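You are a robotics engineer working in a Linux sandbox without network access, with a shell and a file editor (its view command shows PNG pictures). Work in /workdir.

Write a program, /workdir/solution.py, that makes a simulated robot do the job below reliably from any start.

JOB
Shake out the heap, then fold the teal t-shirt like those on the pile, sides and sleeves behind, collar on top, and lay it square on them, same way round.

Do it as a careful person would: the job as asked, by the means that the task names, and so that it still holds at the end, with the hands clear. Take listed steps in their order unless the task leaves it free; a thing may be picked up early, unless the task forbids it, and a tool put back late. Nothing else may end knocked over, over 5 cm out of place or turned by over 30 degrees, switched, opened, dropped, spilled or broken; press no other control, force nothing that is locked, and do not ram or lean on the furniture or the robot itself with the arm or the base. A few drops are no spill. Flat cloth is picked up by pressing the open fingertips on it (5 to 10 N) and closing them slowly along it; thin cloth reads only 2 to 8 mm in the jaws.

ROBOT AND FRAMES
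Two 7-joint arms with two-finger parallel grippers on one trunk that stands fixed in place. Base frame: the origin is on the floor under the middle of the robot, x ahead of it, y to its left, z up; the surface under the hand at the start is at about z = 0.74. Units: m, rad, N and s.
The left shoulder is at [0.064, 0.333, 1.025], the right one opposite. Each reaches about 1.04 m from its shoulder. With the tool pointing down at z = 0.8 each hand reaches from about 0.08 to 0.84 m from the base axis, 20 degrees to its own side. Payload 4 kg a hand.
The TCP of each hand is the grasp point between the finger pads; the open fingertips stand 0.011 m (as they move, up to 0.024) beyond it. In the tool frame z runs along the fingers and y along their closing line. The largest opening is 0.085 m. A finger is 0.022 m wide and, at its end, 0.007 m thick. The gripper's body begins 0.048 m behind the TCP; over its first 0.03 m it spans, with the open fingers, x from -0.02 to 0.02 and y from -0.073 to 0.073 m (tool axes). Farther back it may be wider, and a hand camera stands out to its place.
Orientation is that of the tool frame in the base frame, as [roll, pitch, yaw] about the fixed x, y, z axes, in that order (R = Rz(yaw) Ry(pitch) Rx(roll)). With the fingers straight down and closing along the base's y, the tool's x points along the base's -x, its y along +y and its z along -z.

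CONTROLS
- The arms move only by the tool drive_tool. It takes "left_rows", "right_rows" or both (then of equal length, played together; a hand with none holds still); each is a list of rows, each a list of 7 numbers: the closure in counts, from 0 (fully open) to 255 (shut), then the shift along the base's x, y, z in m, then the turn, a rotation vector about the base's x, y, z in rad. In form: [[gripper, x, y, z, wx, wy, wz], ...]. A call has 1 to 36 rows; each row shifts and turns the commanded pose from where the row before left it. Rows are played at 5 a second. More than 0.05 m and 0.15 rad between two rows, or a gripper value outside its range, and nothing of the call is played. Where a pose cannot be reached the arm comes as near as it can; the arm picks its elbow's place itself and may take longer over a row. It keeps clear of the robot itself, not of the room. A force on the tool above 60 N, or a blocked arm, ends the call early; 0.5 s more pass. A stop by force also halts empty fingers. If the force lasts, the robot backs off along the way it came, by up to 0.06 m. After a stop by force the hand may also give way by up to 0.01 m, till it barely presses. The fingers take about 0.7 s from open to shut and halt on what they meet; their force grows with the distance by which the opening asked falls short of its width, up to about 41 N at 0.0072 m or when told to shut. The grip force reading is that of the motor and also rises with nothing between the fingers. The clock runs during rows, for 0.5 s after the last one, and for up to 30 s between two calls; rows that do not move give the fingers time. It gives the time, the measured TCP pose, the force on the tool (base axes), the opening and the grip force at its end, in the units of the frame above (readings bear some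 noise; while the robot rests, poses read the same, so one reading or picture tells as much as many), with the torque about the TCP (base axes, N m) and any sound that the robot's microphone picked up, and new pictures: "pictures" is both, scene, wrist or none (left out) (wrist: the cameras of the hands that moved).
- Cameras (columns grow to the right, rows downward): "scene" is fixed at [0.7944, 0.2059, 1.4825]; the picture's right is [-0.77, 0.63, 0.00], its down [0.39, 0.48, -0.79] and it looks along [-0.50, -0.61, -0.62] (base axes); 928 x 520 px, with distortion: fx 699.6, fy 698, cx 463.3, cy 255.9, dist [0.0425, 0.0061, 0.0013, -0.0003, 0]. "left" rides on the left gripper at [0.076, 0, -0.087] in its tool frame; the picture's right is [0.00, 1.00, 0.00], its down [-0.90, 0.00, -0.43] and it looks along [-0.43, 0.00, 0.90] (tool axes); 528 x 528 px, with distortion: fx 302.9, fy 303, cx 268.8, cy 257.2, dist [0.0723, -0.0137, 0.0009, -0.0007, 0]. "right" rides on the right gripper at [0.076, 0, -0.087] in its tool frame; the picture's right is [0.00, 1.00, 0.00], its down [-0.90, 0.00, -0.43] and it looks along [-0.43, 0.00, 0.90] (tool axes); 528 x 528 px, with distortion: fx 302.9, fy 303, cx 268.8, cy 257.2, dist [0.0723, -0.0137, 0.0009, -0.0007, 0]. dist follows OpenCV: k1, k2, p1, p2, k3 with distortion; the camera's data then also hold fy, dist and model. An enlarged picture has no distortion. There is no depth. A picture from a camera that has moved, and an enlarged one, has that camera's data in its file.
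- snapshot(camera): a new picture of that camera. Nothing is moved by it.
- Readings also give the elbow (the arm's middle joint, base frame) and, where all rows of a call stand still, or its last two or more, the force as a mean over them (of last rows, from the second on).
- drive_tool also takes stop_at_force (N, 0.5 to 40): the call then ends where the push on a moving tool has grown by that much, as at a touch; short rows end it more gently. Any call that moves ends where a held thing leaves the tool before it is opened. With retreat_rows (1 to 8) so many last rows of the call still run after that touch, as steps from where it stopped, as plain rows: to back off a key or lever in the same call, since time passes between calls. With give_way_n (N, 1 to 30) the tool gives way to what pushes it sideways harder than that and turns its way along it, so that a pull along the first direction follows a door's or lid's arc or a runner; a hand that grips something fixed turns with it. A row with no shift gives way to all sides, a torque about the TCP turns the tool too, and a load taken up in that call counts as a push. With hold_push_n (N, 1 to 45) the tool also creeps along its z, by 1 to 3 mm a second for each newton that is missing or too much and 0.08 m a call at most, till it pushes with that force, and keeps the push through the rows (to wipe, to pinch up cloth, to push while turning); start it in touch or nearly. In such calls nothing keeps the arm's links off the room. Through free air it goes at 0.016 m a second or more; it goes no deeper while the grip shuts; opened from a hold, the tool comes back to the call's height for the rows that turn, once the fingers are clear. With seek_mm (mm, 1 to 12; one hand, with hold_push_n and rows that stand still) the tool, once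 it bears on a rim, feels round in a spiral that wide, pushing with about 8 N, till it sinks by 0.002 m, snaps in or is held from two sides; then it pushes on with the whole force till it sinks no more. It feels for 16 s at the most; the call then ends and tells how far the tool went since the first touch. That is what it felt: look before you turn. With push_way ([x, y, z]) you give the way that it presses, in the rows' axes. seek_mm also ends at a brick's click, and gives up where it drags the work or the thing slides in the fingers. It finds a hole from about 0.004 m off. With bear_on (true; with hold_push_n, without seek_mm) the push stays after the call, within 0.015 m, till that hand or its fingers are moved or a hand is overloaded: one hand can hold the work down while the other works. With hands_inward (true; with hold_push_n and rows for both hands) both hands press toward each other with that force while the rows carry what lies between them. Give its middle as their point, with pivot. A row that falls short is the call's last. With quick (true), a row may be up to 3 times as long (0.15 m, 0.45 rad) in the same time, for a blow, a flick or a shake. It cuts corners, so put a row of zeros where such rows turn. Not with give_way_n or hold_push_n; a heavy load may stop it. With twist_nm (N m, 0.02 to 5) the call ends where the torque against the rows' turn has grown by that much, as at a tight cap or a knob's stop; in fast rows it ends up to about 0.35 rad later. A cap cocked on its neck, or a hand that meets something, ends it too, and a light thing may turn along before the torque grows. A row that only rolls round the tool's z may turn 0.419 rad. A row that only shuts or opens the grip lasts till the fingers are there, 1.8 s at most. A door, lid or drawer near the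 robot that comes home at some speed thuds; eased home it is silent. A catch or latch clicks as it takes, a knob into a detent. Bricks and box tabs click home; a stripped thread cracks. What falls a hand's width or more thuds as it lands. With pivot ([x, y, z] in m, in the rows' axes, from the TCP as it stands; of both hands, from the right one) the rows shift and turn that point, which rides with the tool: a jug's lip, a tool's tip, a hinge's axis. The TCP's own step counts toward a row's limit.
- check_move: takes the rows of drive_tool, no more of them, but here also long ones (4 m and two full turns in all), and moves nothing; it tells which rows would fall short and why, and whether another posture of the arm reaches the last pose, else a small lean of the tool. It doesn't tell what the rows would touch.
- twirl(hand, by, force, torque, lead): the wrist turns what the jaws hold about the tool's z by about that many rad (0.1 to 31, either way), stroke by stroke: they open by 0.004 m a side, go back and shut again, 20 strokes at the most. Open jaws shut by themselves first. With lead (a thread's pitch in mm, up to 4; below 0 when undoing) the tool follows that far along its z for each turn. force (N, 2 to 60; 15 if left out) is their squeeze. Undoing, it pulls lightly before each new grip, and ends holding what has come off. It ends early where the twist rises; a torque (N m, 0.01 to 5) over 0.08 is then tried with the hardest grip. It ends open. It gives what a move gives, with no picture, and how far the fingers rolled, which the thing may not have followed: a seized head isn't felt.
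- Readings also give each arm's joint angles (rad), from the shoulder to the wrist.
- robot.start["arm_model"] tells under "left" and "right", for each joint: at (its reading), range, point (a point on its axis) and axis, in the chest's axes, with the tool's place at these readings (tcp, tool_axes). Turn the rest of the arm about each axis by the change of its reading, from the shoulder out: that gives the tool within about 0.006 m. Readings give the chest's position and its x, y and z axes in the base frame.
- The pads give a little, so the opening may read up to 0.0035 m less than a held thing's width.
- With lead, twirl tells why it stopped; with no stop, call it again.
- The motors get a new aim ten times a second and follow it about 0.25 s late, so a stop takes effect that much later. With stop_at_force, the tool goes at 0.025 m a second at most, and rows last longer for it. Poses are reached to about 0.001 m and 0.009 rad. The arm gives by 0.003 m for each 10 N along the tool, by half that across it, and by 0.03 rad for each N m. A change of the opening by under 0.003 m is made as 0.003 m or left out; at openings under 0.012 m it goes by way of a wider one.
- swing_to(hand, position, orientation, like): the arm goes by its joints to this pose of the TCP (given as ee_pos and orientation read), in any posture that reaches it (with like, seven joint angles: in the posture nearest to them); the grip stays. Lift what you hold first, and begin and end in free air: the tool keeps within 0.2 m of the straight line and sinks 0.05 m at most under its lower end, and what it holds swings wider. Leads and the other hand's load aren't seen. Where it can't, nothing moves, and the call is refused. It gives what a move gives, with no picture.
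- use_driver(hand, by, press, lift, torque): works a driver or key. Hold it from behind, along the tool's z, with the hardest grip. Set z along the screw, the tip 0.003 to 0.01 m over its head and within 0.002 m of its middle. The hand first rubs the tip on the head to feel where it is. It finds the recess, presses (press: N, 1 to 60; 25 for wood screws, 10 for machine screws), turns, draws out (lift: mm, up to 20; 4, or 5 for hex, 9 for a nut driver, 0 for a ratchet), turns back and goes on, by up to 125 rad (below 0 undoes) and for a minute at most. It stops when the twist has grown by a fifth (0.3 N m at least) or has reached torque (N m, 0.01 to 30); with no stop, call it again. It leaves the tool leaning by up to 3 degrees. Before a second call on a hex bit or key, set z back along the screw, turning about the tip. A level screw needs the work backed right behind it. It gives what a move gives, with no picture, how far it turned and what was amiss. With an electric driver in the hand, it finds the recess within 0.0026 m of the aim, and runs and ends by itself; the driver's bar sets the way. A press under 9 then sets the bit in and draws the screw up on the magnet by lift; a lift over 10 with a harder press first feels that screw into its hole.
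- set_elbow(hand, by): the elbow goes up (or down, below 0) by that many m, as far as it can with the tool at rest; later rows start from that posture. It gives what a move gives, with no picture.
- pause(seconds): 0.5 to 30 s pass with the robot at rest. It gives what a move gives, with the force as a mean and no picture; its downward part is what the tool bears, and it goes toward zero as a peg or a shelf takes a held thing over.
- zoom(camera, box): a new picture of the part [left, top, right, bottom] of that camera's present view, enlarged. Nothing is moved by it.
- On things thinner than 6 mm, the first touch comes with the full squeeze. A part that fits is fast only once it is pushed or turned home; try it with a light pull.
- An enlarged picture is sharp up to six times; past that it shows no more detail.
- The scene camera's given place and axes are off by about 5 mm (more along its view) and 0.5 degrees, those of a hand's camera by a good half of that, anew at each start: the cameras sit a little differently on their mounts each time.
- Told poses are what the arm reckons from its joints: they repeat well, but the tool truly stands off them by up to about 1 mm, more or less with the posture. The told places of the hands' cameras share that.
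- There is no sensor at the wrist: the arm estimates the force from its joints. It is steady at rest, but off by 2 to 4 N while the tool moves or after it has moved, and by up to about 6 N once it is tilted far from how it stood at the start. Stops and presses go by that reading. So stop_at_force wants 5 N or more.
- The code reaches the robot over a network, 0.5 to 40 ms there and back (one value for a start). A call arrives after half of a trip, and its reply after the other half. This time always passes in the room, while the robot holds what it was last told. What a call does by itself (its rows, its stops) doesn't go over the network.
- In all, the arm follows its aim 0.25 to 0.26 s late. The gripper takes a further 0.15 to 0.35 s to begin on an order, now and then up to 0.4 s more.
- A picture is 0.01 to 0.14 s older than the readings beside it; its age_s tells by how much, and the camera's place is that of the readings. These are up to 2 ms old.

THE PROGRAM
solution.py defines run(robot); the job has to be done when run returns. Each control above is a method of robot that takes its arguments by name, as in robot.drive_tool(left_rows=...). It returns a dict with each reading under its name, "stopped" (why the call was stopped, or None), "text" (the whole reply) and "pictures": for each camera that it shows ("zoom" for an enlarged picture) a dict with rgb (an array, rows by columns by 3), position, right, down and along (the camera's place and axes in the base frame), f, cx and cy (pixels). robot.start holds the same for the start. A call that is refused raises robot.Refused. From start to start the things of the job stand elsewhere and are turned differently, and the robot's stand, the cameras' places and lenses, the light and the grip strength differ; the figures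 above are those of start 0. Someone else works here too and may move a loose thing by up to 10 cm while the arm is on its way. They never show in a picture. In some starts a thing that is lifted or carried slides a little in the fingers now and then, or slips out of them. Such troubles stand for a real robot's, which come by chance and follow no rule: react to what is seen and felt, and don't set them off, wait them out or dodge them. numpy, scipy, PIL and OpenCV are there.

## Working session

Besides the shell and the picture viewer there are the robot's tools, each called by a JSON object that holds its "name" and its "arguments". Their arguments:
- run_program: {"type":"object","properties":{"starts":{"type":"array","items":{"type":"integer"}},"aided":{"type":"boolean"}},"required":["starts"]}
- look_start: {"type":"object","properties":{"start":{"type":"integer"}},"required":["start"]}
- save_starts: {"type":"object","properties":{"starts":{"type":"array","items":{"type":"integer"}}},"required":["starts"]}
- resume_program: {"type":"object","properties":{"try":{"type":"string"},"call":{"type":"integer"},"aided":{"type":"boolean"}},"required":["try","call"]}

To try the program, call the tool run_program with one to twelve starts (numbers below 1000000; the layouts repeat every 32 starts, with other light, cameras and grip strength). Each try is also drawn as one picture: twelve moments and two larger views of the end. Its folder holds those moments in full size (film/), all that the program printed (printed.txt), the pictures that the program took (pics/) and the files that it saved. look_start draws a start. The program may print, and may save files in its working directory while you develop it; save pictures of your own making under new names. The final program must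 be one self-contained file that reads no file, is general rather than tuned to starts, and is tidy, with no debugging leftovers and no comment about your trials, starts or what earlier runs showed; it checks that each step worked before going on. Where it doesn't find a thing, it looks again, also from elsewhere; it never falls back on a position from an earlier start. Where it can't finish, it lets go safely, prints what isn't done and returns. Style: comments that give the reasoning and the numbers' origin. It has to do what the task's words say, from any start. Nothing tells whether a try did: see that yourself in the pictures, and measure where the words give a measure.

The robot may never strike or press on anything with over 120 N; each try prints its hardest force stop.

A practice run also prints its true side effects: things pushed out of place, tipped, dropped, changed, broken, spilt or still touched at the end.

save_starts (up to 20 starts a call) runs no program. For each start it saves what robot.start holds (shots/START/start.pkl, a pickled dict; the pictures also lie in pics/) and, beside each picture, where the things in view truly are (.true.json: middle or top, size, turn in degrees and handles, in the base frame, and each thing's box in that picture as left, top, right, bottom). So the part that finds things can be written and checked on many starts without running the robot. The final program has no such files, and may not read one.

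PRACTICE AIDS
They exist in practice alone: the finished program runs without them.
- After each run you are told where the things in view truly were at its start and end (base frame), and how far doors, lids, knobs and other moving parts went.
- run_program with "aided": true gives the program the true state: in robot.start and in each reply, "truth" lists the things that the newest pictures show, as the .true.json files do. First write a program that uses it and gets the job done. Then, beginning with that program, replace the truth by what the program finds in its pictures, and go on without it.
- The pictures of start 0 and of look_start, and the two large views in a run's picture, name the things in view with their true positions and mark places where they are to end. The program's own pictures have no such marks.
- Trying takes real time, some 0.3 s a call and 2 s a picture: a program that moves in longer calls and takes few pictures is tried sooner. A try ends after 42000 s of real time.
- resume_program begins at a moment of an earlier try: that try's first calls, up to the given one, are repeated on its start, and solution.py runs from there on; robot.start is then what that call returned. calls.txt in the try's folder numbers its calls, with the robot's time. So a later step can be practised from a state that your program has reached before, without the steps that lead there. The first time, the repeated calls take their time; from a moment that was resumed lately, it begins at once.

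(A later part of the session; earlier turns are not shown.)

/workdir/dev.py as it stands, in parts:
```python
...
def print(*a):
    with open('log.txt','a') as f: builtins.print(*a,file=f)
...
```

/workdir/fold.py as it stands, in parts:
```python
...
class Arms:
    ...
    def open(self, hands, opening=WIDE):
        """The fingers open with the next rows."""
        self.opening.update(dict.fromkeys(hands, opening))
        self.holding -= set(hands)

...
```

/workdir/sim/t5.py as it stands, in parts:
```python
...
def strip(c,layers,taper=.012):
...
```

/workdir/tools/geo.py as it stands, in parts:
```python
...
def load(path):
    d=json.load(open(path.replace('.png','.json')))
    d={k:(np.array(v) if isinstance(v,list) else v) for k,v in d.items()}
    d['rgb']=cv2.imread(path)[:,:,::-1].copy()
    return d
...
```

```bash
cd /workdir/runs; for d in 014_*; do echo "== $d"; awk '/^#/{n=$1; w=$0; sub(/.*wall=/,"",w); sub(/\(.*/,"",w)} !/^#/ && !/^ /{print n, w, $0}' $d/log.txt | grep -v Traceback | cut -c1-200; done
```

```text
== 014_start64
  variant {'TIP_INSET': 0.01, 'TIP_OPENING': 0.035, 'SIDE_SPAN': 0.43, 'FOLD_OPENING': 0.07, 'SWEEP': 0.05}
#10 106 shirt at [ 1.04e-01  6.34e-01 -1.30e+02], body 0.00, face up False
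#24 2226 tip 0.331 behind
#34 3747 tip 0.345 behind
#43 4350 sleeve fit 1 [  0.38  -0.2  -82.  ] agreement 0.39 off 0.249 overlap 0.76
#43 4350 sleeve fit -1 [ 0.31 -0.26 67.53] agreement 0.40 off 0.010 overlap 0.79
#61 5455 tip 0.358 behind
#70 6040 sleeve fit 1 [  0.18  -0.17 -65.28] agreement 0.61 off 0.011 overlap 0.94
#70 6040 sleeve fit -1 [ 0.17 -0.25 92.65] agreement 0.44 off 0.060 overlap 0.69
#89 7140 shirt at [ 5.3600e-01 -7.1000e-02  7.2782e+01], body 0.77, face up True
#106 8172 tip 0.193 behind
#116 8850 tip 0.282 behind
#125 9372 sleeve fit 1 [  0.32  -0.16 -48.19] agreement 0.36 off 0.043 overlap 0.70
#125 9372 sleeve fit -1 [ 0.31 -0.18 97.23] agreement 0.31 off 0.032 overlap 0.71
#144 10432 tip 0.401 behind
#153 10909 sleeve fit 1 [  0.39  -0.18 -63.6 ] agreement 0.54 off 0.153 overlap 0.92
#153 10909 sleeve fit -1 [ 0.41 -0.1  58.51] agreement 0.30 off 0.073 overlap 0.83
#171 12059 tip 0.403 behind
#180 12579 sleeve fit 1 [  0.46  -0.19 -47.34] agreement 0.71 off 0.007 overlap 0.97
#180 12579 sleeve fit -1 [ 0.47 -0.13 48.74] agreement 0.17 off 0.109 overlap 0.80
#196 13502 logbot.Abort: wall time
#196 13502 
== 014_start65
  variant {'TIP_INSET': 0.016, 'TIP_OPENING': 0.035, 'SIDE_SPAN': 0.455, 'FOLD_OPENING': 0.055, 'SWEEP': 0.05}
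#10 108 shirt at [  1.024   0.614 -25.   ], body 0.00, face up False
== 014_start66
  variant {'TIP_INSET': 0.01, 'TIP_OPENING': 0.05, 'SIDE_SPAN': 0.455, 'FOLD_OPENING': 0.07, 'SWEEP': 0}
#10 127 shirt at [  0.421  -0.395 -64.697], body 0.11, face up False
== 014_start69
  variant {'TIP_INSET': 0.016, 'TIP_OPENING': 0.05, 'SIDE_SPAN': 0.43, 'FOLD_OPENING': 0.055, 'SWEEP': 0}
#10 99 shirt at [  0.124  -0.796 -10.   ], body 0.00, face up False
== 014_start74
  variant {'TIP_INSET': 0.01, 'TIP_OPENING': 0.035, 'SIDE_SPAN': 0.455, 'FOLD_OPENING': 0.055, 'SWEEP': 0}
#10 119 shirt at [ 0.184 -0.716 30.   ], body 0.00, face up False
#24 2787 tip 0.320 behind
#34 4084 tip 0.227 behind
#44 5051 tip 0.338 behind
#53 5724 sleeve fit 1 [ 5.500e-01 -2.000e-02 -4.655e+01] agreement 0.65 off 0.001 overlap 0.97
#53 5724 sleeve fit -1 [5.600e-01 4.000e-02 6.264e+01] agreement 0.18 off 0.182 overlap 0.81
#71 6592 halved at [ 0.595 -0.12   9.997]: fold -0.214 outline 0.23 creased 0.001
#71 6592 spread at [  0.595  -0.12  -80.003]: seams [0.219 0.248] body 0.99 creased 0.023 sleeve 0.86
#71 6592 shirt at [  0.583  -0.102 -78.598], body 0.98, face up True
#71 6592 side -1: holds [[-0.355, -0.192], [0.117, -0.305]]
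#89 7838 halved at [ 0.609 -0.133  7.839]: fold -0.223 outline 0.24 creased 0.040
#89 7838 spread at [  0.609  -0.133 -82.161]: seams [0.22  0.244] body 1.00 creased 0.020 sleeve 0.98
#89 7838 shirt at [  0.597  -0.12  -79.733], body 0.99, face up True
#89 7838 side -1: holds [[-0.346, -0.226], [0.113, -0.314]]
#107 9036 halved at [ 0.619 -0.134  5.942]: fold -0.225 outline 0.21 creased 0.002
#107 9036 spread at [  0.619  -0.134 -84.058]: seams [0.238 0.246] body 1.00 creased 0.000 sleeve 0.96
#124 9810 halved at [  0.503   0.044 -19.411]: fold -0.128 outline 0.70 creased 0.016
#140 11011 on the pile at [0.013 0.003] -0.8: askew 0.016 outside 0.0000 creased 0.007
#140 11011 FLAW None
#140 11011 done
== 014_start75
  variant {'TIP_INSET': 0.016, 'TIP_OPENING': 0.035, 'SIDE_SPAN': 0.43, 'FOLD_OPENING': 0.07, 'SWEEP': 0}
#10 102 shirt at [ 0.164 -0.816 30.   ], body 0.00, face up False
#24 2466 tip 0.389 behind
#34 3895 tip 0.459 behind
#43 4492 sleeve fit 1 [  0.44  -0.11 -42.58] agreement 0.61 off 0.013 overlap 0.96
#43 4492 sleeve fit -1 [ 0.42 -0.06 52.84] agreement 0.19 off 0.079 overlap 0.80
#61 5681 halved at [ 0.561 -0.248  6.035]: fold -0.231 outline 0.16 creased 0.024
#61 5681 spread at [  0.561  -0.248 -83.965]: seams [0.202 0.251] body 0.94 creased 0.023 sleeve 0.86
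#61 5681 shirt at [  0.545  -0.218 -79.872], body 0.96, face up True
#61 5681 side -1: holds [[-0.255, -0.214], [0.107, -0.306]]
#80 6753 halved at [ 0.548 -0.229 11.662]: fold -0.241 outline 0.20 creased 0.015
#80 6753 spread at [  0.548  -0.229 -78.338]: seams [0.221 0.244] body 0.97 creased 0.004 sleeve 0.90
#97 7753 halved at [  0.481  -0.047 -23.654]: fold -0.134 outline 0.56 creased 0.000
#113 8836 on the pile at [0.016 0.005] 2.3: askew 0.025 outside 0.0003 creased 0.010
#113 8836 FLAW None
#113 8836 done
== 014_start80
  variant {'TIP_INSET': 0.01, 'TIP_OPENING': 0.05, 'SIDE_SPAN': 0.43, 'FOLD_OPENING': 0.055, 'SWEEP': 0.05}
#10 121 shirt at [  0.134  -0.806 -10.   ], body 0.00, face up False
== 014_start82
  variant {'TIP_INSET': 0.016, 'TIP_OPENING': 0.05, 'SIDE_SPAN': 0.455, 'FOLD_OPENING': 0.07, 'SWEEP': 0.05}
#10 131 shirt at [  1.094   0.634 -30.   ], body 0.00, face up False
#24 2732 tip 0.368 behind
#34 4042 tip 0.273 behind
#43 4784 sleeve fit 1 [  0.48  -0.22 -49.57] agreement 0.70 off 0.004 overlap 0.97
#43 4784 sleeve fit -1 [ 0.47 -0.16 46.61] agreement 0.19 off 0.095 overlap 0.82
#61 6139 halved at [ 0.546 -0.271 18.765]: fold -0.256 outline 0.24 creased 0.007
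#61 6139 spread at [  0.546  -0.271 -71.235]: seams [0.22  0.225] body 1.00 creased 0.017 sleeve 0.87
#61 6139 shirt at [  0.542  -0.253 -73.131], body 0.96, face up True
#61 6139 side -1: holds [[-0.236, -0.174], [0.115, -0.327]]
#61 6139 side 1: holds [[-0.209, 0.182], [0.081, 0.355]]
#77 7265 tip 0.438 behind
#86 7944 sleeve fit 1 [  0.4   -0.17 -41.19] agreement 0.64 off 0.015 overlap 0.96
#86 7944 sleeve fit -1 [ 0.41 -0.11 66.91] agreement 0.14 off 0.164 overlap 0.76
#105 9066 halved at [ 0.531 -0.253 17.032]: fold -0.281 outline 0.24 creased 0.000
#105 9066 spread at [  0.531  -0.253 -72.968]: seams [0.23  0.236] body 0.99 creased 0.026 sleeve 0.81
#105 9066 shirt at [  0.531  -0.243 -72.956], body 0.95, face up True
#105 9066 side -1: holds [[-0.242, -0.206], [0.114, -0.316]]
#105 9066 side 1: holds [[-0.158, 0.16], [0.096, 0.359]]
#121 9772 tip 0.408 behind
#130 10411 sleeve fit 1 [  0.38  -0.17 -40.68] agreement 0.70 off 0.032 overlap 0.97
#130 10411 sleeve fit -1 [ 0.35 -0.13 61.75] agreement 0.18 off 0.096 overlap 0.79
#149 11568 halved at [ 0.506 -0.243 16.116]: fold -0.281 outline 0.25 creased 0.000
#149 11568 spread at [  0.506  -0.243 -73.884]: seams [0.221 0.24 ] body 1.00 creased 0.036 sleeve 0.68
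#149 11568 shirt at [  0.507  -0.234 -74.57 ], body 0.96, face up True
#149 11568 side -1: holds [[-0.221, -0.193], [0.131, -0.29]]
#149 11568 side 1: holds [[-0.189, 0.14], [0.092, 0.359]]
#165 12845 tip 0.414 behind
#174 13362 sleeve fit 1 [  0.41  -0.18 -44.28] agreement 0.68 off 0.007 overlap 0.97
#174 13362 sleeve fit -1 [ 0.45 -0.12 56.16] agreement 0.16 off 0.161 overlap 0.77
#177 13518 logbot.Abort: wall time
#177 13518 
== 014_start88
  variant {'TIP_INSET': 0.012, 'TIP_OPENING': 0.04, 'SIDE_SPAN': 0.44, 'FOLD_OPENING': 0.07, 'SWEEP': 0.05}
#13 134 shirt at [  0.154  -0.696 145.   ], body 0.00, face up False
== 014_start91
  variant {'TIP_INSET': 0.012, 'TIP_OPENING': 0.04, 'SIDE_SPAN': 0.44, 'FOLD_OPENING': 0.055, 'SWEEP': 0.05}
#10 101 shirt at [  0.124  -0.696 -25.   ], body 0.00, face up False
#24 2416 tip 0.404 behind
#26 2726 setback: no cloth in the left hand
#31 2871 shirt at [ 0.174 -0.796 60.   ], body 0.00, face up False
#45 4322 tip 0.362 behind
#55 5110 tip 0.226 behind
#65 5890 tip 0.339 behind
#74 6513 sleeve fit 1 [  0.42  -0.08 -51.45] agreement 0.72 off 0.003 overlap 0.97
#74 6513 sleeve fit -1 [ 4.300e-01 -2.000e-02  5.883e+01] agreement 0.20 off 0.177 overlap 0.83
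#92 7716 shirt at [  0.56   -0.156 -78.197], body 0.96, face up False
#92 7716 side 1: holds [[-0.288, 0.203], [0.085, 0.35]]
#109 8561 halved at [ 0.536 -0.117 21.354]: fold -0.224 outline 0.19 creased 0.004
#109 8561 spread at [  0.536  -0.117 -68.646]: seams [0.215 0.24 ] body 0.99 creased 0.007 sleeve 0.91
#126 9441 halved at [ 4.6500e-01  1.1000e-02 -1.7028e+01]: fold -0.111 outline 0.63 creased 0.035
#126 9441 spread at [ 4.65000e-01  1.10000e-02 -1.07028e+02]: seams [0.211 0.   ] body 0.81 creased 0.021 sleeve 0.00
#126 9441 shirt at [2.9700e-01 4.6000e-02 1.6208e+02], body 0.61, face up True
#142 10577 tip 0.366 behind
#151 11038 sleeve fit 1 [ 2.900e-01 -1.000e-02 -6.088e+01] agreement 0.39 off 0.057 overlap 0.87
#151 11038 sleeve fit -1 [3.000e-01 6.000e-02 7.361e+01] agreement 0.43 off 0.012 overlap 0.86
#170 12239 tip 0.460 behind
#179 12839 sleeve fit 1 [ 3.800e-01  1.000e-02 -5.475e+01] agreement 0.32 off 0.039 overlap 0.74
#179 12839 sleeve fit -1 [ 0.45  0.06 38.53] agreement 0.70 off 0.006 overlap 0.96
#192 13530 logbot.Abort: wall time
#192 13530 
== 014_start92
  variant {'TIP_INSET': 0.012, 'TIP_OPENING': 0.04, 'SIDE_SPAN': 0.44, 'FOLD_OPENING': 0.07, 'SWEEP': 0}
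#13 147 shirt at [  0.224  -0.806 145.   ], body 0.00, face up False
== 014_start94
  variant {'TIP_INSET': 0.012, 'TIP_OPENING': 0.04, 'SIDE_SPAN': 0.44, 'FOLD_OPENING': 0.055, 'SWEEP': 0.05}
#10 104 shirt at [  0.164  -0.826 140.   ], body 0.00, face up False
#24 2622 tip 0.370 behind
#34 3896 tip 0.259 behind
#44 4747 tip 0.277 behind
#53 5524 sleeve fit 1 [ 2.70e-01 -5.00e-02 -6.31e+01] agreement 0.56 off 0.016 overlap 0.93
#53 5524 sleeve fit -1 [ 2.700e-01 -7.000e-02  9.035e+01] agreement 0.42 off 0.001 overlap 0.74
#71 6599 shirt at [ 0.653 -0.065  3.292], body 0.98, face up False
#87 7691 tip 0.393 behind
#96 8170 sleeve fit 1 [ 4.000e-01 -1.000e-02 -5.722e+01] agreement 0.30 off 0.069 overlap 0.77
#96 8170 sleeve fit -1 [4.700e-01 4.000e-02 4.037e+01] agreement 0.68 off 0.001 overlap 0.97
#115 9028 tip 0.416 behind
#124 9496 sleeve fit 1 [  0.48  -0.06 -44.55] agreement 0.58 off 0.048 overlap 0.96
#124 9496 sleeve fit -1 [4.900e-01 1.000e-02 4.814e+01] agreement 0.17 off 0.109 overlap 0.83
#143 10601 halved at [ 0.587 -0.208 13.797]: fold -0.179 outline 0.17 creased 0.045
#143 10601 spread at [  0.587  -0.208 -76.203]: seams [0.228 0.248] body 0.95 creased 0.004 sleeve 0.80
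#143 10601 shirt at [  0.555  -0.16  -80.4  ], body 0.98, face up True
#143 10601 side -1: holds [[-0.26, -0.235], [0.08, -0.311]]
#153 10865 setback: the fingers found nothing to press on
#158 10916 halved at [ 0.587 -0.208 13.67 ]: fold -0.179 outline 0.17 creased 0.044
#158 10916 spread at [  0.587  -0.208 -76.33 ]: seams [0.226 0.246] body 0.95 creased 0.001 sleeve 0.79
#158 10916 shirt at [  0.556  -0.16  -80.154], body 0.98, face up True
#158 10916 side -1: holds [[-0.261, -0.232], [0.076, -0.311]]
#168 11155 setback: the fingers found nothing to press on
#173 11213 halved at [ 0.587 -0.208 13.497]: fold -0.180 outline 0.17 creased 0.042
#173 11213 spread at [  0.587  -0.208 -76.503]: seams [0.226 0.249] body 0.95 creased 0.000 sleeve 0.79
#173 11213 shirt at [  0.555  -0.16  -80.631], body 0.98, face up True
#173 11213 side -1: holds [[-0.259, -0.233], [0.078, -0.309]]
#183 11468 setback: the fingers found nothing to press on
#188 11553 halved at [ 0.587 -0.208 13.497]: fold -0.180 outline 0.17 creased 0.044
#188 11553 spread at [  0.587  -0.208 -76.503]: seams [0.226 0.249] body 0.95 creased 0.000 sleeve 0.79
#206 12588 halved at [ 4.7900e-01 -9.0000e-03 -2.3135e+01]: fold -0.120 outline 0.54 creased 0.000
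#206 12588 spread at [ 4.79000e-01 -9.00000e-03 -1.13135e+02]: seams [0.222 0.041] body 0.87 creased 0.024 sleeve 0.00
#206 12588 shirt at [ 4.6900e-01 -2.2000e-02 -2.2046e+01], body 0.62, face up True
#222 13523 tip 0.379 behind
#222 13523 logbot.Abort: wall time
#222 13523 
```

```bash
cd /workdir/runs; for d in 014_start{64,74,75,82,91,94}; do echo "== $d"; grep -A3 -E '^#(13|14|15|16|17) ' $d/log.txt | grep -E '^#|^    r ' | cut -c1-135; done; echo; echo LONGEST; for d in 014_start{64,74,75,82,91,94}; do grep '^#' $d/log.txt | sed -E 's/.*^//' | awk -v d=$d '{s=$0; sub(/.*\(\+/,"",s); sub(/\).*/,"",s); if (s+0>300) print d, $0}' | cut -c1-150; done
```

```text
== 014_start64
#13 drive_tool[4] move<grasp<step t=27.3 wall=182(+64) stop=None
    r [0.6438, -0.3729, 0.8432] w 0.0853 F [0.8, -0.4, 0.6] q [-0.06, 0.83, 0.04, 1.25, -0.03, 1.05, 0.03] e [0.37, -0.35, 1.31]
#14 drive_tool[1] still<shut<grasp<step t=30.1 wall=671(+489) stop=None
    r [0.6432, -0.3734, 0.8425] w 0.008 F [1.8, -1.6, 0.8] q [-0.06, 0.83, 0.04, 1.26, -0.03, 1.05, 0.03] e [0.37, -0.35, 1.31]
#15 drive_tool[7] move<trail<shake_out t=32.0 wall=897(+226) stop=None
    r [0.5781, -0.2409, 1.1703] w 0.008 F [-0.5, -0.9, -1.1] q [0.13, 0.26, -0.06, 1.22, 0.02, 1.31, 0.0] e [0.17, -0.32, 1.43]
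#16 drive_tool[6] move<trail<shake_out t=34.3 wall=1107(+210) stop=None
    r [0.5139, -0.113, 1.4935] w 0.0075 F [-3.6, -1.0, 0.1] q [0.32, 0.11, -0.15, 0.62, 0.02, 1.48, 0.01] e [0.11, -0.32, 1.44]
#17 drive_tool[10] move<shake<trail<shake_out t=36.9 wall=1326(+220) stop=None
    r [0.5147, -0.1134, 1.493] w 0.0075 F [-1.3, -0.2, -0.3] q [0.31, 0.11, -0.16, 0.62, 0.02, 1.47, 0.0] e [0.11, -0.32, 1.44]
#18 drive_tool[9] move<trail<shake_out t=40.0 wall=1537(+211) stop=None
== 014_start74
#13 drive_tool[4] move<grasp<step t=28.8 wall=231(+100) stop=None
    r [0.7015, -0.2681, 0.8421] w 0.0853 F [0.6, -0.1, -0.4] q [0.1, 0.98, 0.0, 0.94, 0.0, 1.22, -0.0] e [0.41, -0.3, 1.26]
#14 drive_tool[1] still<shut<grasp<step t=31.5 wall=724(+492) stop=None
    r [0.7017, -0.2683, 0.8423] w 0.0088 F [1.0, -0.8, 0.5] q [0.1, 0.98, 0.0, 0.95, 0.0, 1.22, -0.0] e [0.41, -0.3, 1.26]
#15 drive_tool[7] move<trail<shake_out t=34.2 wall=1049(+325) stop=None
    r [0.6097, -0.1021, 1.1695] w 0.0084 F [0.4, -1.7, -1.3] q [0.34, 0.45, -0.09, 0.95, 0.05, 1.4, -0.03] e [0.23, -0.27, 1.4]
#16 drive_tool[6] move<trail<shake_out t=36.8 wall=1295(+246) stop=None
    r [0.5154, 0.0591, 1.4895] w 0.0084 F [1.8, -0.9, -1.8] q [0.61, 0.22, -0.19, 0.64, 0.11, 1.22, -0.04] e [0.14, -0.28, 1.44]
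#17 drive_tool[6] move<shake<trail<shake_out t=38.6 wall=1458(+163) stop=None
    r [0.5166, 0.0601, 1.4881] w 0.0084 F [1.4, -2.9, -3.8] q [0.6, 0.22, -0.19, 0.65, 0.1, 1.22, -0.04] e [0.14, -0.28, 1.43]
#18 drive_tool[9] move<trail<shake_out t=41.7 wall=1689(+231) stop=None
== 014_start75
#13 drive_tool[4] move<grasp<step t=28.0 wall=287(+170) stop=None
    r [0.6427, -0.2954, 0.8412] w 0.0851 F [-1.3, 0.5, 0.8] q [0.05, 0.83, -0.01, 1.26, 0.0, 1.04, 0.0] e [0.37, -0.32, 1.31]
#14 drive_tool[1] still<shut<grasp<step t=31.5 wall=826(+540) stop=None
    r [0.6434, -0.2958, 0.8421] w 0.0071 F [-1.3, 0.7, 0.6] q [0.05, 0.83, -0.01, 1.26, 0.0, 1.04, 0.0] e [0.37, -0.32, 1.31]
#15 drive_tool[7] move<trail<shake_out t=33.5 wall=1002(+175) stop=None
    r [0.5791, -0.1621, 1.1698] w 0.0071 F [-0.6, 1.2, -1.0] q [0.25, 0.31, -0.1, 1.14, 0.04, 1.34, -0.02] e [0.19, -0.3, 1.43]
#16 drive_tool[6] move<trail<shake_out t=35.4 wall=1193(+192) stop=None
    r [0.5138, -0.0347, 1.4919] w 0.0069 F [-3.3, 1.4, -0.4] q [0.45, 0.15, -0.19, 0.64, 0.07, 1.36, -0.03] e [0.12, -0.31, 1.44]
#17 drive_tool[6] move<shake<trail<shake_out t=37.2 wall=1336(+142) stop=None
    r [0.5172, -0.0347, 1.4897] w 0.0069 F [-0.8, 1.9, -0.8] q [0.44, 0.15, -0.19, 0.66, 0.06, 1.35, -0.02] e [0.12, -0.31, 1.44]
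#18 drive_tool[9] move<trail<shake_out t=40.3 wall=1539(+203) stop=None
== 014_start82
#13 drive_tool[4] move<grasp<step t=28.6 wall=211(+66) stop=None
    r [0.5548, -0.3566, 0.8418] w 0.0851 F [0.5, 0.8, 0.4] q [-0.04, 0.66, 0.02, 1.62, -0.02, 0.86, 0.02] e [0.32, -0.35, 1.36]
#14 drive_tool[1] still<shut<grasp<step t=31.3 wall=698(+486) stop=None
    r [0.5551, -0.3567, 0.8416] w 0.0067 F [0.2, 1.6, 0.7] q [-0.04, 0.66, 0.02, 1.63, -0.01, 0.85, 0.02] e [0.32, -0.35, 1.36]
#15 drive_tool[6] move<trail<shake_out t=33.8 wall=1024(+326) stop=None
    r [0.5363, -0.2348, 1.1711] w 0.0067 F [0.6, 0.8, -1.6] q [0.12, 0.16, -0.09, 1.34, 0.02, 1.3, 0.0] e [0.13, -0.33, 1.44]
#16 drive_tool[6] move<trail<shake_out t=35.9 wall=1198(+174) stop=None
    r [0.5138, -0.1174, 1.4932] w 0.0064 F [2.8, 2.4, -3.6] q [0.3, 0.11, -0.17, 0.63, 0.03, 1.48, -0.0] e [0.1, -0.32, 1.44]
#17 drive_tool[10] move<shake<trail<shake_out t=39.2 wall=1474(+276) stop=None
    r [0.5137, -0.117, 1.4931] w 0.0064 F [3.1, 1.9, -2.3] q [0.3, 0.1, -0.17, 0.63, 0.03, 1.47, -0.0] e [0.1, -0.32, 1.44]
#18 drive_tool[9] move<trail<shake_out t=41.5 wall=1632(+158) stop=None
== 014_start91
#13 drive_tool[4] move<grasp<step t=27.0 wall=198(+85) stop=None
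    r [0.6365, -0.2899, 0.8414] w 0.0853 F [0.5, 0.3, -0.3] q [0.09, 0.82, 0.04, 1.3, -0.03, 1.03, 0.02] e [0.37, -0.31, 1.31]
#14 drive_tool[1] still<shut<grasp<step t=29.7 wall=657(+459) stop=None
    r [0.6367, -0.2903, 0.8419] w 0.008 F [0.0, 0.7, 0.1] q [0.08, 0.82, 0.04, 1.29, -0.03, 1.03, 0.02] e [0.37, -0.31, 1.31]
#15 drive_tool[7] move<trail<shake_out t=31.7 wall=872(+215) stop=None
    r [0.5759, -0.1257, 1.171] w 0.0076 F [0.5, 0.5, -1.6] q [0.34, 0.34, -0.07, 1.1, 0.03, 1.36, -0.02] e [0.19, -0.29, 1.42]
#16 drive_tool[6] move<trail<shake_out t=34.4 wall=1063(+191) stop=None
    r [0.5158, 0.0319, 1.4901] w 0.0076 F [-1.9, -1.4, -2.2] q [0.57, 0.19, -0.17, 0.67, 0.08, 1.24, -0.03] e [0.13, -0.29, 1.44]
#17 drive_tool[6] move<shake<trail<shake_out t=36.2 wall=1210(+147) stop=None
    r [0.5168, 0.0318, 1.4875] w 0.0076 F [0.3, 0.1, -2.9] q [0.56, 0.19, -0.18, 0.66, 0.07, 1.25, -0.02] e [0.13, -0.29, 1.44]
#18 drive_tool[9] move<trail<shake_out t=39.3 wall=1416(+206) stop=None
== 014_start94
#13 drive_tool[4] move<grasp<step t=27.6 wall=176(+59) stop=None
    r [0.6045, -0.2596, 0.8429] w 0.0851 F [1.7, 1.9, 2.0] q [0.13, 0.76, 0.0, 1.41, -0.0, 0.97, 0.0] e [0.35, -0.3, 1.33]
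#14 drive_tool[1] still<shut<grasp<step t=30.8 wall=700(+524) stop=None
    r [0.6035, -0.2597, 0.8427] w 0.0083 F [2.3, 2.5, 1.1] q [0.13, 0.76, 0.0, 1.42, -0.0, 0.96, 0.0] e [0.35, -0.3, 1.33]
#15 drive_tool[7] move<trail<shake_out t=32.7 wall=905(+205) stop=None
    r [0.5586, -0.1215, 1.1704] w 0.0083 F [2.1, 2.1, -3.2] q [0.33, 0.3, -0.1, 1.15, 0.04, 1.34, -0.03] e [0.18, -0.29, 1.43]
#16 drive_tool[6] move<trail<shake_out t=35.5 wall=1163(+259) stop=None
    r [0.5172, 0.0129, 1.4898] w 0.008 F [1.0, 1.4, -1.1] q [0.53, 0.18, -0.18, 0.66, 0.08, 1.28, -0.04] e [0.13, -0.3, 1.44]
#17 drive_tool[6] move<shake<trail<shake_out t=37.3 wall=1309(+146) stop=None
    r [0.5158, 0.0143, 1.489] w 0.008 F [1.6, 2.0, -2.3] q [0.54, 0.19, -0.18, 0.64, 0.09, 1.3, -0.04] e [0.13, -0.29, 1.44]
#18 drive_tool[9] move<trail<shake_out t=39.8 wall=1478(+169) stop=None

LONGEST
014_start64 #14 drive_tool[1] still<shut<grasp<step t=30.1 wall=671(+489) stop=None
014_start64 #34 drive_tool[1] still<shut<pinch<pinch<take_tip<trail<shake_out t=73.7 wall=3747(+371) stop=None
014_start74 #14 drive_tool[1] still<shut<grasp<step t=31.5 wall=724(+492) stop=None
014_start74 #15 drive_tool[7] move<trail<shake_out t=34.2 wall=1049(+325) stop=None
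014_start74 #24 drive_tool[1] still<shut<pinch<pinch<take_tip<trail<shake_out t=54.8 wall=2787(+469) stop=None
014_start74 #128 drive_tool[1] still<shut<pinch<pinch<fold_onto_pile<step t=280.4 wall=10341(+307) stop=None
014_start75 #14 drive_tool[1] still<shut<grasp<step t=31.5 wall=826(+540) stop=None
014_start75 #24 drive_tool[1] still<shut<pinch<pinch<take_tip<trail<shake_out t=53.5 wall=2466(+386) stop=None
014_start75 #34 drive_tool[1] still<shut<pinch<pinch<take_tip<trail<shake_out t=77.0 wall=3895(+312) stop=None
014_start82 #14 drive_tool[1] still<shut<grasp<step t=31.3 wall=698(+486) stop=None
014_start82 #15 drive_tool[6] move<trail<shake_out t=33.8 wall=1024(+326) stop=None
014_start82 #24 drive_tool[1] still<shut<pinch<pinch<take_tip<trail<shake_out t=55.8 wall=2732(+447) stop=None
014_start91 #14 drive_tool[1] still<shut<grasp<step t=29.7 wall=657(+459) stop=None
014_start91 #24 drive_tool[1] still<shut<pinch<pinch<take_tip<trail<shake_out t=53.4 wall=2416(+404) stop=None
014_start94 #14 drive_tool[1] still<shut<grasp<step t=30.8 wall=700(+524) stop=None
014_start94 #24 drive_tool[1] still<shut<pinch<pinch<take_tip<trail<shake_out t=54.0 wall=2622(+497) stop=None
```

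```bash
cd /workdir; python - <<'E'
import glob,re,collections,numpy as np
# wall per sim second by call kind, for runs 013 and 014
for run in('012','013','014'):
    D=collections.defaultdict(list)
    for d in sorted(glob.glob(f'runs/{run}_*')):
        t0=0
        for l in open(d+'/log.txt'):
            m=re.match(r'#(\d+) (\S+) (\S*) t=([\d.]+) wall=(\d+)\(\+(\d+)\)',l)
            if m:
                t=float(m[4]); k=m[2].split('[')[1][:-1] if 'still' in m[3] or 'shut' in m[3] else ''
                w='<'.join(x for x in m[3].split('<') if x not in('step','shake_out','move'))[:40]
                D[w+' '+k].append((t-t0,int(m[6]))); t0=t
    print('==',run)
    for k,v in sorted(D.items(),key=lambda kv:-max(x[1] for x in kv[1]))[:14]:
        v=np.array(v); print(f'{k:46} n={len(v):3} sim {v[:,0].mean():.1f} max {v[:,0].max():.1f}  wall {v[:,1].mean():.0f} max {v[:,1].max():.0f}')
E
```

```text
== 012
swing<unpark<survey                            n= 24 sim 8.9 max 10.2  wall 19 max 23
swing<fold_across                              n= 12 sim 3.6 max 3.8  wall 7 max 9
trail                                          n=120 sim 2.2 max 3.4  wall 4 max 8
carry<lay<lay_flat                             n= 36 sim 2.8 max 3.5  wall 5 max 8
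follow<fold_onto_pile                          n= 48 sim 2.8 max 3.4  wall 6 max 8
unpark<survey                                  n= 12 sim 2.4 max 3.2  wall 5 max 7
                                               n= 36 sim 2.0 max 3.2  wall 4 max 7
lay                                            n= 12 sim 2.9 max 3.4  wall 5 max 7
pinch<fold_across                              n= 12 sim 2.3 max 2.8  wall 5 max 7
carry<fold_across                              n= 60 sim 2.1 max 3.1  wall 4 max 7
pinch<fold_onto_pile                           n= 12 sim 2.5 max 2.9  wall 5 max 7
shake<trail                                    n= 24 sim 2.2 max 3.3  wall 5 max 6
carry<lay                                      n= 36 sim 2.1 max 3.0  wall 4 max 6
lay<lay_flat                                   n= 24 sim 2.6 max 3.1  wall 4 max 6
== 013
shut<pinch<pinch<take_extreme<trail 4          n= 56 sim 4.2 max 6.2  wall 274 max 561
shut<pinch<pinch<fold_across 4                 n=  3 sim 6.2 max 6.2  wall 484 max 553
shut<pinch<pinch<take_extreme<take_sleev 4     n=  6 sim 4.8 max 6.2  wall 298 max 475
trail                                          n=236 sim 2.6 max 3.4  wall 179 max 466
still<pinch<pinch<take_extreme<grasp 1         n=  3 sim 2.3 max 2.6  wall 240 max 455
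shut<grasp 4                                   n= 19 sim 3.5 max 6.2  wall 204 max 435
pinch<pinch<take_extreme<take_sleeve           n=  7 sim 3.0 max 3.7  wall 164 max 374
shut<pinch<pinch<take_extreme<grasp 4          n=  2 sim 4.0 max 6.2  wall 244 max 373
pinch<pinch<take_extreme<trail                 n= 58 sim 2.5 max 3.3  wall 149 max 348
still<open 1                                   n= 46 sim 2.2 max 3.0  wall 163 max 346
shake<trail                                    n= 59 sim 2.2 max 3.3  wall 155 max 334
still<pinch<pinch<take_extreme<trail 1         n= 56 sim 2.0 max 3.3  wall 140 max 290
still<pinch<pinch<fold_onto_pile 1             n=  3 sim 2.5 max 3.3  wall 190 max 273
carry<lay                                      n= 18 sim 2.0 max 3.0  wall 133 max 266
== 014
still<shut<grasp 1                             n=  7 sim 2.9 max 3.5  wall 456 max 540
still<shut<pinch<pinch<take_tip<trail 1        n= 29 sim 4.3 max 5.6  wall 216 max 497
trail                                          n=122 sim 2.5 max 3.2  wall 124 max 326
still<shut<pinch<pinch<fold_onto_pile 1        n=  2 sim 5.5 max 5.6  wall 290 max 307
still<shut<pinch<pinch<take_tip<take_sle 1     n= 16 sim 4.1 max 5.6  wall 164 max 282
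shake<trail                                    n= 30 sim 2.3 max 3.3  wall 109 max 276
still<shut<pinch<pinch<lay_again 1             n=  4 sim 5.6 max 5.6  wall 227 max 266
still<shut<pinch<pinch<take_tip<grasp 1        n=  7 sim 4.4 max 5.6  wall 181 max 254
still<pinch<pinch<lay_again 1                  n=  4 sim 2.8 max 5.5  wall 113 max 224
still<shut<pinch<pinch<fold_across 1           n=  4 sim 5.5 max 5.6  wall 214 max 220
carry<lay<lay_flat<lay_again                   n= 12 sim 3.2 max 4.1  wall 105 max 213
pinch<pinch<take_tip<trail                     n= 30 sim 2.3 max 3.0  wall 110 max 192
lay                                            n= 17 sim 3.3 max 3.8  wall 120 max 182
grasp                                          n= 33 sim 2.1 max 3.4  wall 37 max 170
```

```bash
cd /workdir; python - <<'E'
import glob,pickle,numpy as np
for d in sorted(glob.glob('runs/014_*')):
    L=pickle.load(open(d+'/log.pkl','rb')); t0=0; prev=None
    for i,(n,k,r,w) in enumerate(L,1):
        if not r or 'time' not in r or r['time'] is None: continue
        if 'shut' in w and 'grasp<step' not in w[:22]:
            hs=[h for h in('left','right') if h+'_rows' in k]
            print(d[-2:],i,w.split('<')[-2][:11].ljust(11),f"dt {r['time']-t0:.1f} prev dt {pdt:.1f}",' | '.join(f"{h[0]} w {prev[h+'_width']*1000:.1f}->{r[h+'_width']*1000:.1f} Fz {prev[h+'_contact_force'][2]:.0f}->{r[h+'_contact_force'][2]:.0f} dz {(r[h+'_ee_pos'][2]-prev[h+'_ee_pos'][2])*1000:.1f} z {r[h+'_ee_pos'][2]:.4f}" for h in hs),[l[:90] for l in r['text'].split('\n') if (':' not in l or l.split(':')[0] not in r) and 'allow a turn' not in l and l.strip() and 'picture' not in l])
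        pdt=r['time']-t0; t0=r['time']; prev=r
E
```

```text
64 24 trail       dt 1.5 prev dt 1.3 l w 12.7->2.5 Fz 8->7 dz -0.6 z 0.7670 []
64 34 trail       dt 5.6 prev dt 1.9 r w 12.7->5.3 Fz 9->9 dz 0.0 z 0.7677 []
64 51 take_sleeve dt 1.6 prev dt 1.9 r w 12.5->2.5 Fz 9->9 dz -0.2 z 0.7671 []
64 61 trail       dt 5.6 prev dt 1.5 l w 11.5->4.5 Fz 10->8 dz 0.4 z 0.7688 []
64 76 take_sleeve dt 1.9 prev dt 1.8 r w 11.2->4.0 Fz 9->8 dz 0.0 z 0.7686 []
64 96 grasp       dt 2.0 prev dt 1.5 r w 12.0->4.0 Fz 9->8 dz -0.1 z 0.7681 []
64 106 trail       dt 1.5 prev dt 1.3 l w 11.2->3.5 Fz 8->8 dz 0.0 z 0.7686 []
64 116 trail       dt 5.5 prev dt 1.1 r w 14.0->6.5 Fz 9->10 dz -0.4 z 0.7693 []
64 134 take_sleeve dt 1.7 prev dt 2.0 r w 12.7->2.0 Fz 9->9 dz -0.1 z 0.7670 []
64 144 trail       dt 5.6 prev dt 1.9 l w 12.5->4.7 Fz 8->8 dz -0.1 z 0.7663 []
64 161 take_sleeve dt 1.5 prev dt 1.8 r w 10.7->3.5 Fz 9->9 dz -0.1 z 0.7669 []
64 171 trail       dt 5.5 prev dt 1.9 l w 10.7->3.2 Fz 8->8 dz -0.1 z 0.7658 []
64 185 take_sleeve dt 5.6 prev dt 1.3 r w 13.2->2.7 Fz 9->8 dz -0.1 z 0.7689 []
74 24 trail       dt 5.6 prev dt 1.7 l w 12.4->6.7 Fz 9->8 dz -0.3 z 0.7680 []
74 34 trail       dt 1.6 prev dt 1.5 r w 12.0->3.2 Fz 10->9 dz 0.1 z 0.7663 []
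74 44 trail       dt 5.6 prev dt 1.5 l w 12.0->4.4 Fz 8->10 dz -0.1 z 0.7668 []
74 58 take_sleeve dt 1.6 prev dt 1.9 r w 12.8->2.7 Fz 7->9 dz -0.1 z 0.7655 []
74 76 lay_again   dt 5.5 prev dt 1.8 l w 12.8->2.7 Fz 10->10 dz 0.0 z 0.7673 | r w 12.4->4.4 Fz 8->8 dz 0.1 z 0.7677 []
74 94 lay_again   dt 5.6 prev dt 5.5 l w 13.7->3.6 Fz 9->11 dz -0.2 z 0.7666 | r w 10.7->3.2 Fz 11->7 dz 0.0 z 0.7663 []
74 112 fold_across dt 5.5 prev dt 2.1 l w 12.4->3.6 Fz 8->10 dz -0.3 z 0.7682 | r w 12.8->4.8 Fz 8->7 dz -0.1 z 0.7663 []
74 128 fold_onto_p dt 5.5 prev dt 2.5 l w 12.8->6.3 Fz 9->10 dz 0.0 z 0.7680 | r w 12.4->6.3 Fz 10->7 dz 0.0 z 0.7681 []
75 24 trail       dt 5.5 prev dt 1.6 l w 12.9->4.8 Fz 9->8 dz -0.1 z 0.7668 []
75 34 trail       dt 5.5 prev dt 1.7 r w 12.9->4.8 Fz 10->10 dz -0.1 z 0.7667 []
75 48 take_sleeve dt 5.6 prev dt 1.7 r w 11.5->4.4 Fz 10->10 dz 0.0 z 0.7680 []
75 67 lay_again   dt 5.5 prev dt 2.2 l w 11.3->2.8 Fz 9->8 dz 0.0 z 0.7665 | r w 12.4->3.9 Fz 9->9 dz 0.0 z 0.7683 []
75 85 fold_across dt 5.5 prev dt 2.0 l w 12.9->5.3 Fz 10->10 dz 0.0 z 0.7678 | r w 13.6->4.4 Fz 7->8 dz 0.0 z 0.7663 []
75 101 fold_onto_p dt 5.6 prev dt 2.3 l w 10.3->6.4 Fz 8->9 dz 0.0 z 0.7680 | r w 11.3->6.4 Fz 11->12 dz -0.1 z 0.7680 []
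82 24 trail       dt 5.5 prev dt 1.7 l w 14.1->8.0 Fz 9->9 dz -0.1 z 0.7684 []
82 34 trail       dt 1.6 prev dt 2.1 r w 11.5->3.5 Fz 9->9 dz -0.1 z 0.7682 []
82 48 take_sleeve dt 5.5 prev dt 2.0 r w 13.1->4.5 Fz 10->10 dz 0.0 z 0.7702 []
82 67 grasp       dt 5.5 prev dt 1.8 r w 13.1->4.5 Fz 10->10 dz -0.1 z 0.7705 []
82 77 trail       dt 5.5 prev dt 1.5 l w 12.2->3.8 Fz 9->9 dz -0.2 z 0.7669 []
82 92 take_sleeve dt 5.6 prev dt 3.0 r w 12.5->4.8 Fz 8->8 dz 0.0 z 0.7692 []
82 111 grasp       dt 1.5 prev dt 1.3 r w 13.1->3.5 Fz 10->9 dz 0.2 z 0.7711 []
82 121 trail       dt 1.1 prev dt 2.0 l w 12.2->6.4 Fz 10->10 dz 0.1 z 0.7678 []
82 136 take_sleeve dt 5.6 prev dt 1.3 r w 12.2->3.2 Fz 10->9 dz -0.1 z 0.7686 []
82 155 grasp       dt 5.5 prev dt 1.9 r w 12.8->3.8 Fz 10->9 dz 0.0 z 0.7709 []
82 165 trail       dt 5.5 prev dt 2.0 l w 12.5->4.5 Fz 9->10 dz 0.2 z 0.7669 []
91 24 trail       dt 5.5 prev dt 1.6 l w 14.0->8.4 Fz 8->12 dz 0.4 z 0.7694 []
91 45 trail       dt 5.6 prev dt 1.5 l w 13.6->6.0 Fz 9->7 dz -0.1 z 0.7668 []
91 55 trail       dt 1.7 prev dt 2.0 r w 12.7->4.1 Fz 10->11 dz 0.1 z 0.7663 []
91 65 trail       dt 1.2 prev dt 1.4 l w 11.2->3.6 Fz 10->8 dz -0.1 z 0.7659 []
91 79 take_sleeve dt 5.5 prev dt 1.6 r w 12.7->4.1 Fz 9->9 dz -0.1 z 0.7683 []
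91 96 lay_again   dt 5.6 prev dt 1.9 l w 14.0->4.3 Fz 9->8 dz 0.2 z 0.7675 | r w 12.7->4.8 Fz 9->9 dz -0.1 z 0.7680 []
91 114 fold_across dt 5.6 prev dt 2.3 l w 13.6->6.0 Fz 10->9 dz 0.0 z 0.7663 | r w 14.0->3.2 Fz 8->8 dz -0.3 z 0.7675 []
91 132 grasp       dt 5.6 prev dt 1.9 r w 13.2->5.2 Fz 10->9 dz 0.0 z 0.7692 []
91 142 trail       dt 5.5 prev dt 1.7 l w 14.0->6.4 Fz 9->8 dz 0.0 z 0.7684 []
91 159 take_sleeve dt 5.5 prev dt 1.2 r w 14.0->3.2 Fz 9->9 dz 0.0 z 0.7662 []
91 170 trail       dt 1.4 prev dt 1.9 l w 12.0->3.6 Fz 10->8 dz -0.3 z 0.7666 []
91 187 take_sleeve dt 5.5 prev dt 1.4 r w 13.6->4.1 Fz 9->9 dz 0.0 z 0.7662 []
94 24 trail       dt 5.6 prev dt 1.7 l w 14.4->6.7 Fz 10->10 dz 0.4 z 0.7688 []
94 34 trail       dt 1.5 prev dt 2.1 r w 11.2->4.0 Fz 9->9 dz -0.1 z 0.7663 []
94 44 trail       dt 5.5 prev dt 1.1 l w 13.1->2.9 Fz 11->10 dz -0.3 z 0.7667 []
94 58 take_sleeve dt 5.6 prev dt 1.3 r w 12.0->4.0 Fz 10->8 dz 0.0 z 0.7660 []
94 77 grasp       dt 5.5 prev dt 1.6 r w 11.5->3.2 Fz 8->8 dz 0.0 z 0.7691 []
94 87 trail       dt 5.6 prev dt 1.5 l w 12.5->4.8 Fz 10->9 dz -0.1 z 0.7668 []
94 105 take_sleeve dt 1.3 prev dt 1.3 r w 13.6->2.4 Fz 10->9 dz -0.1 z 0.7665 []
94 115 trail       dt 5.5 prev dt 1.3 l w 12.0->3.5 Fz 11->10 dz -0.3 z 0.7666 []
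94 130 take_sleeve dt 5.5 prev dt 1.3 r w 13.1->3.5 Fz 10->8 dz -0.1 z 0.7682 []
94 194 fold_across dt 5.5 prev dt 2.3 l w 12.8->4.5 Fz 9->8 dz -0.1 z 0.7685 | r w 13.1->4.5 Fz 8->8 dz -0.1 z 0.7663 []
94 212 grasp       dt 5.5 prev dt 1.6 r w 12.0->4.8 Fz 10->11 dz 0.0 z 0.7673 []
94 222 trail       dt 5.5 prev dt 1.3 l w 13.1->4.5 Fz 10->10 dz -0.2 z 0.7664 []
```

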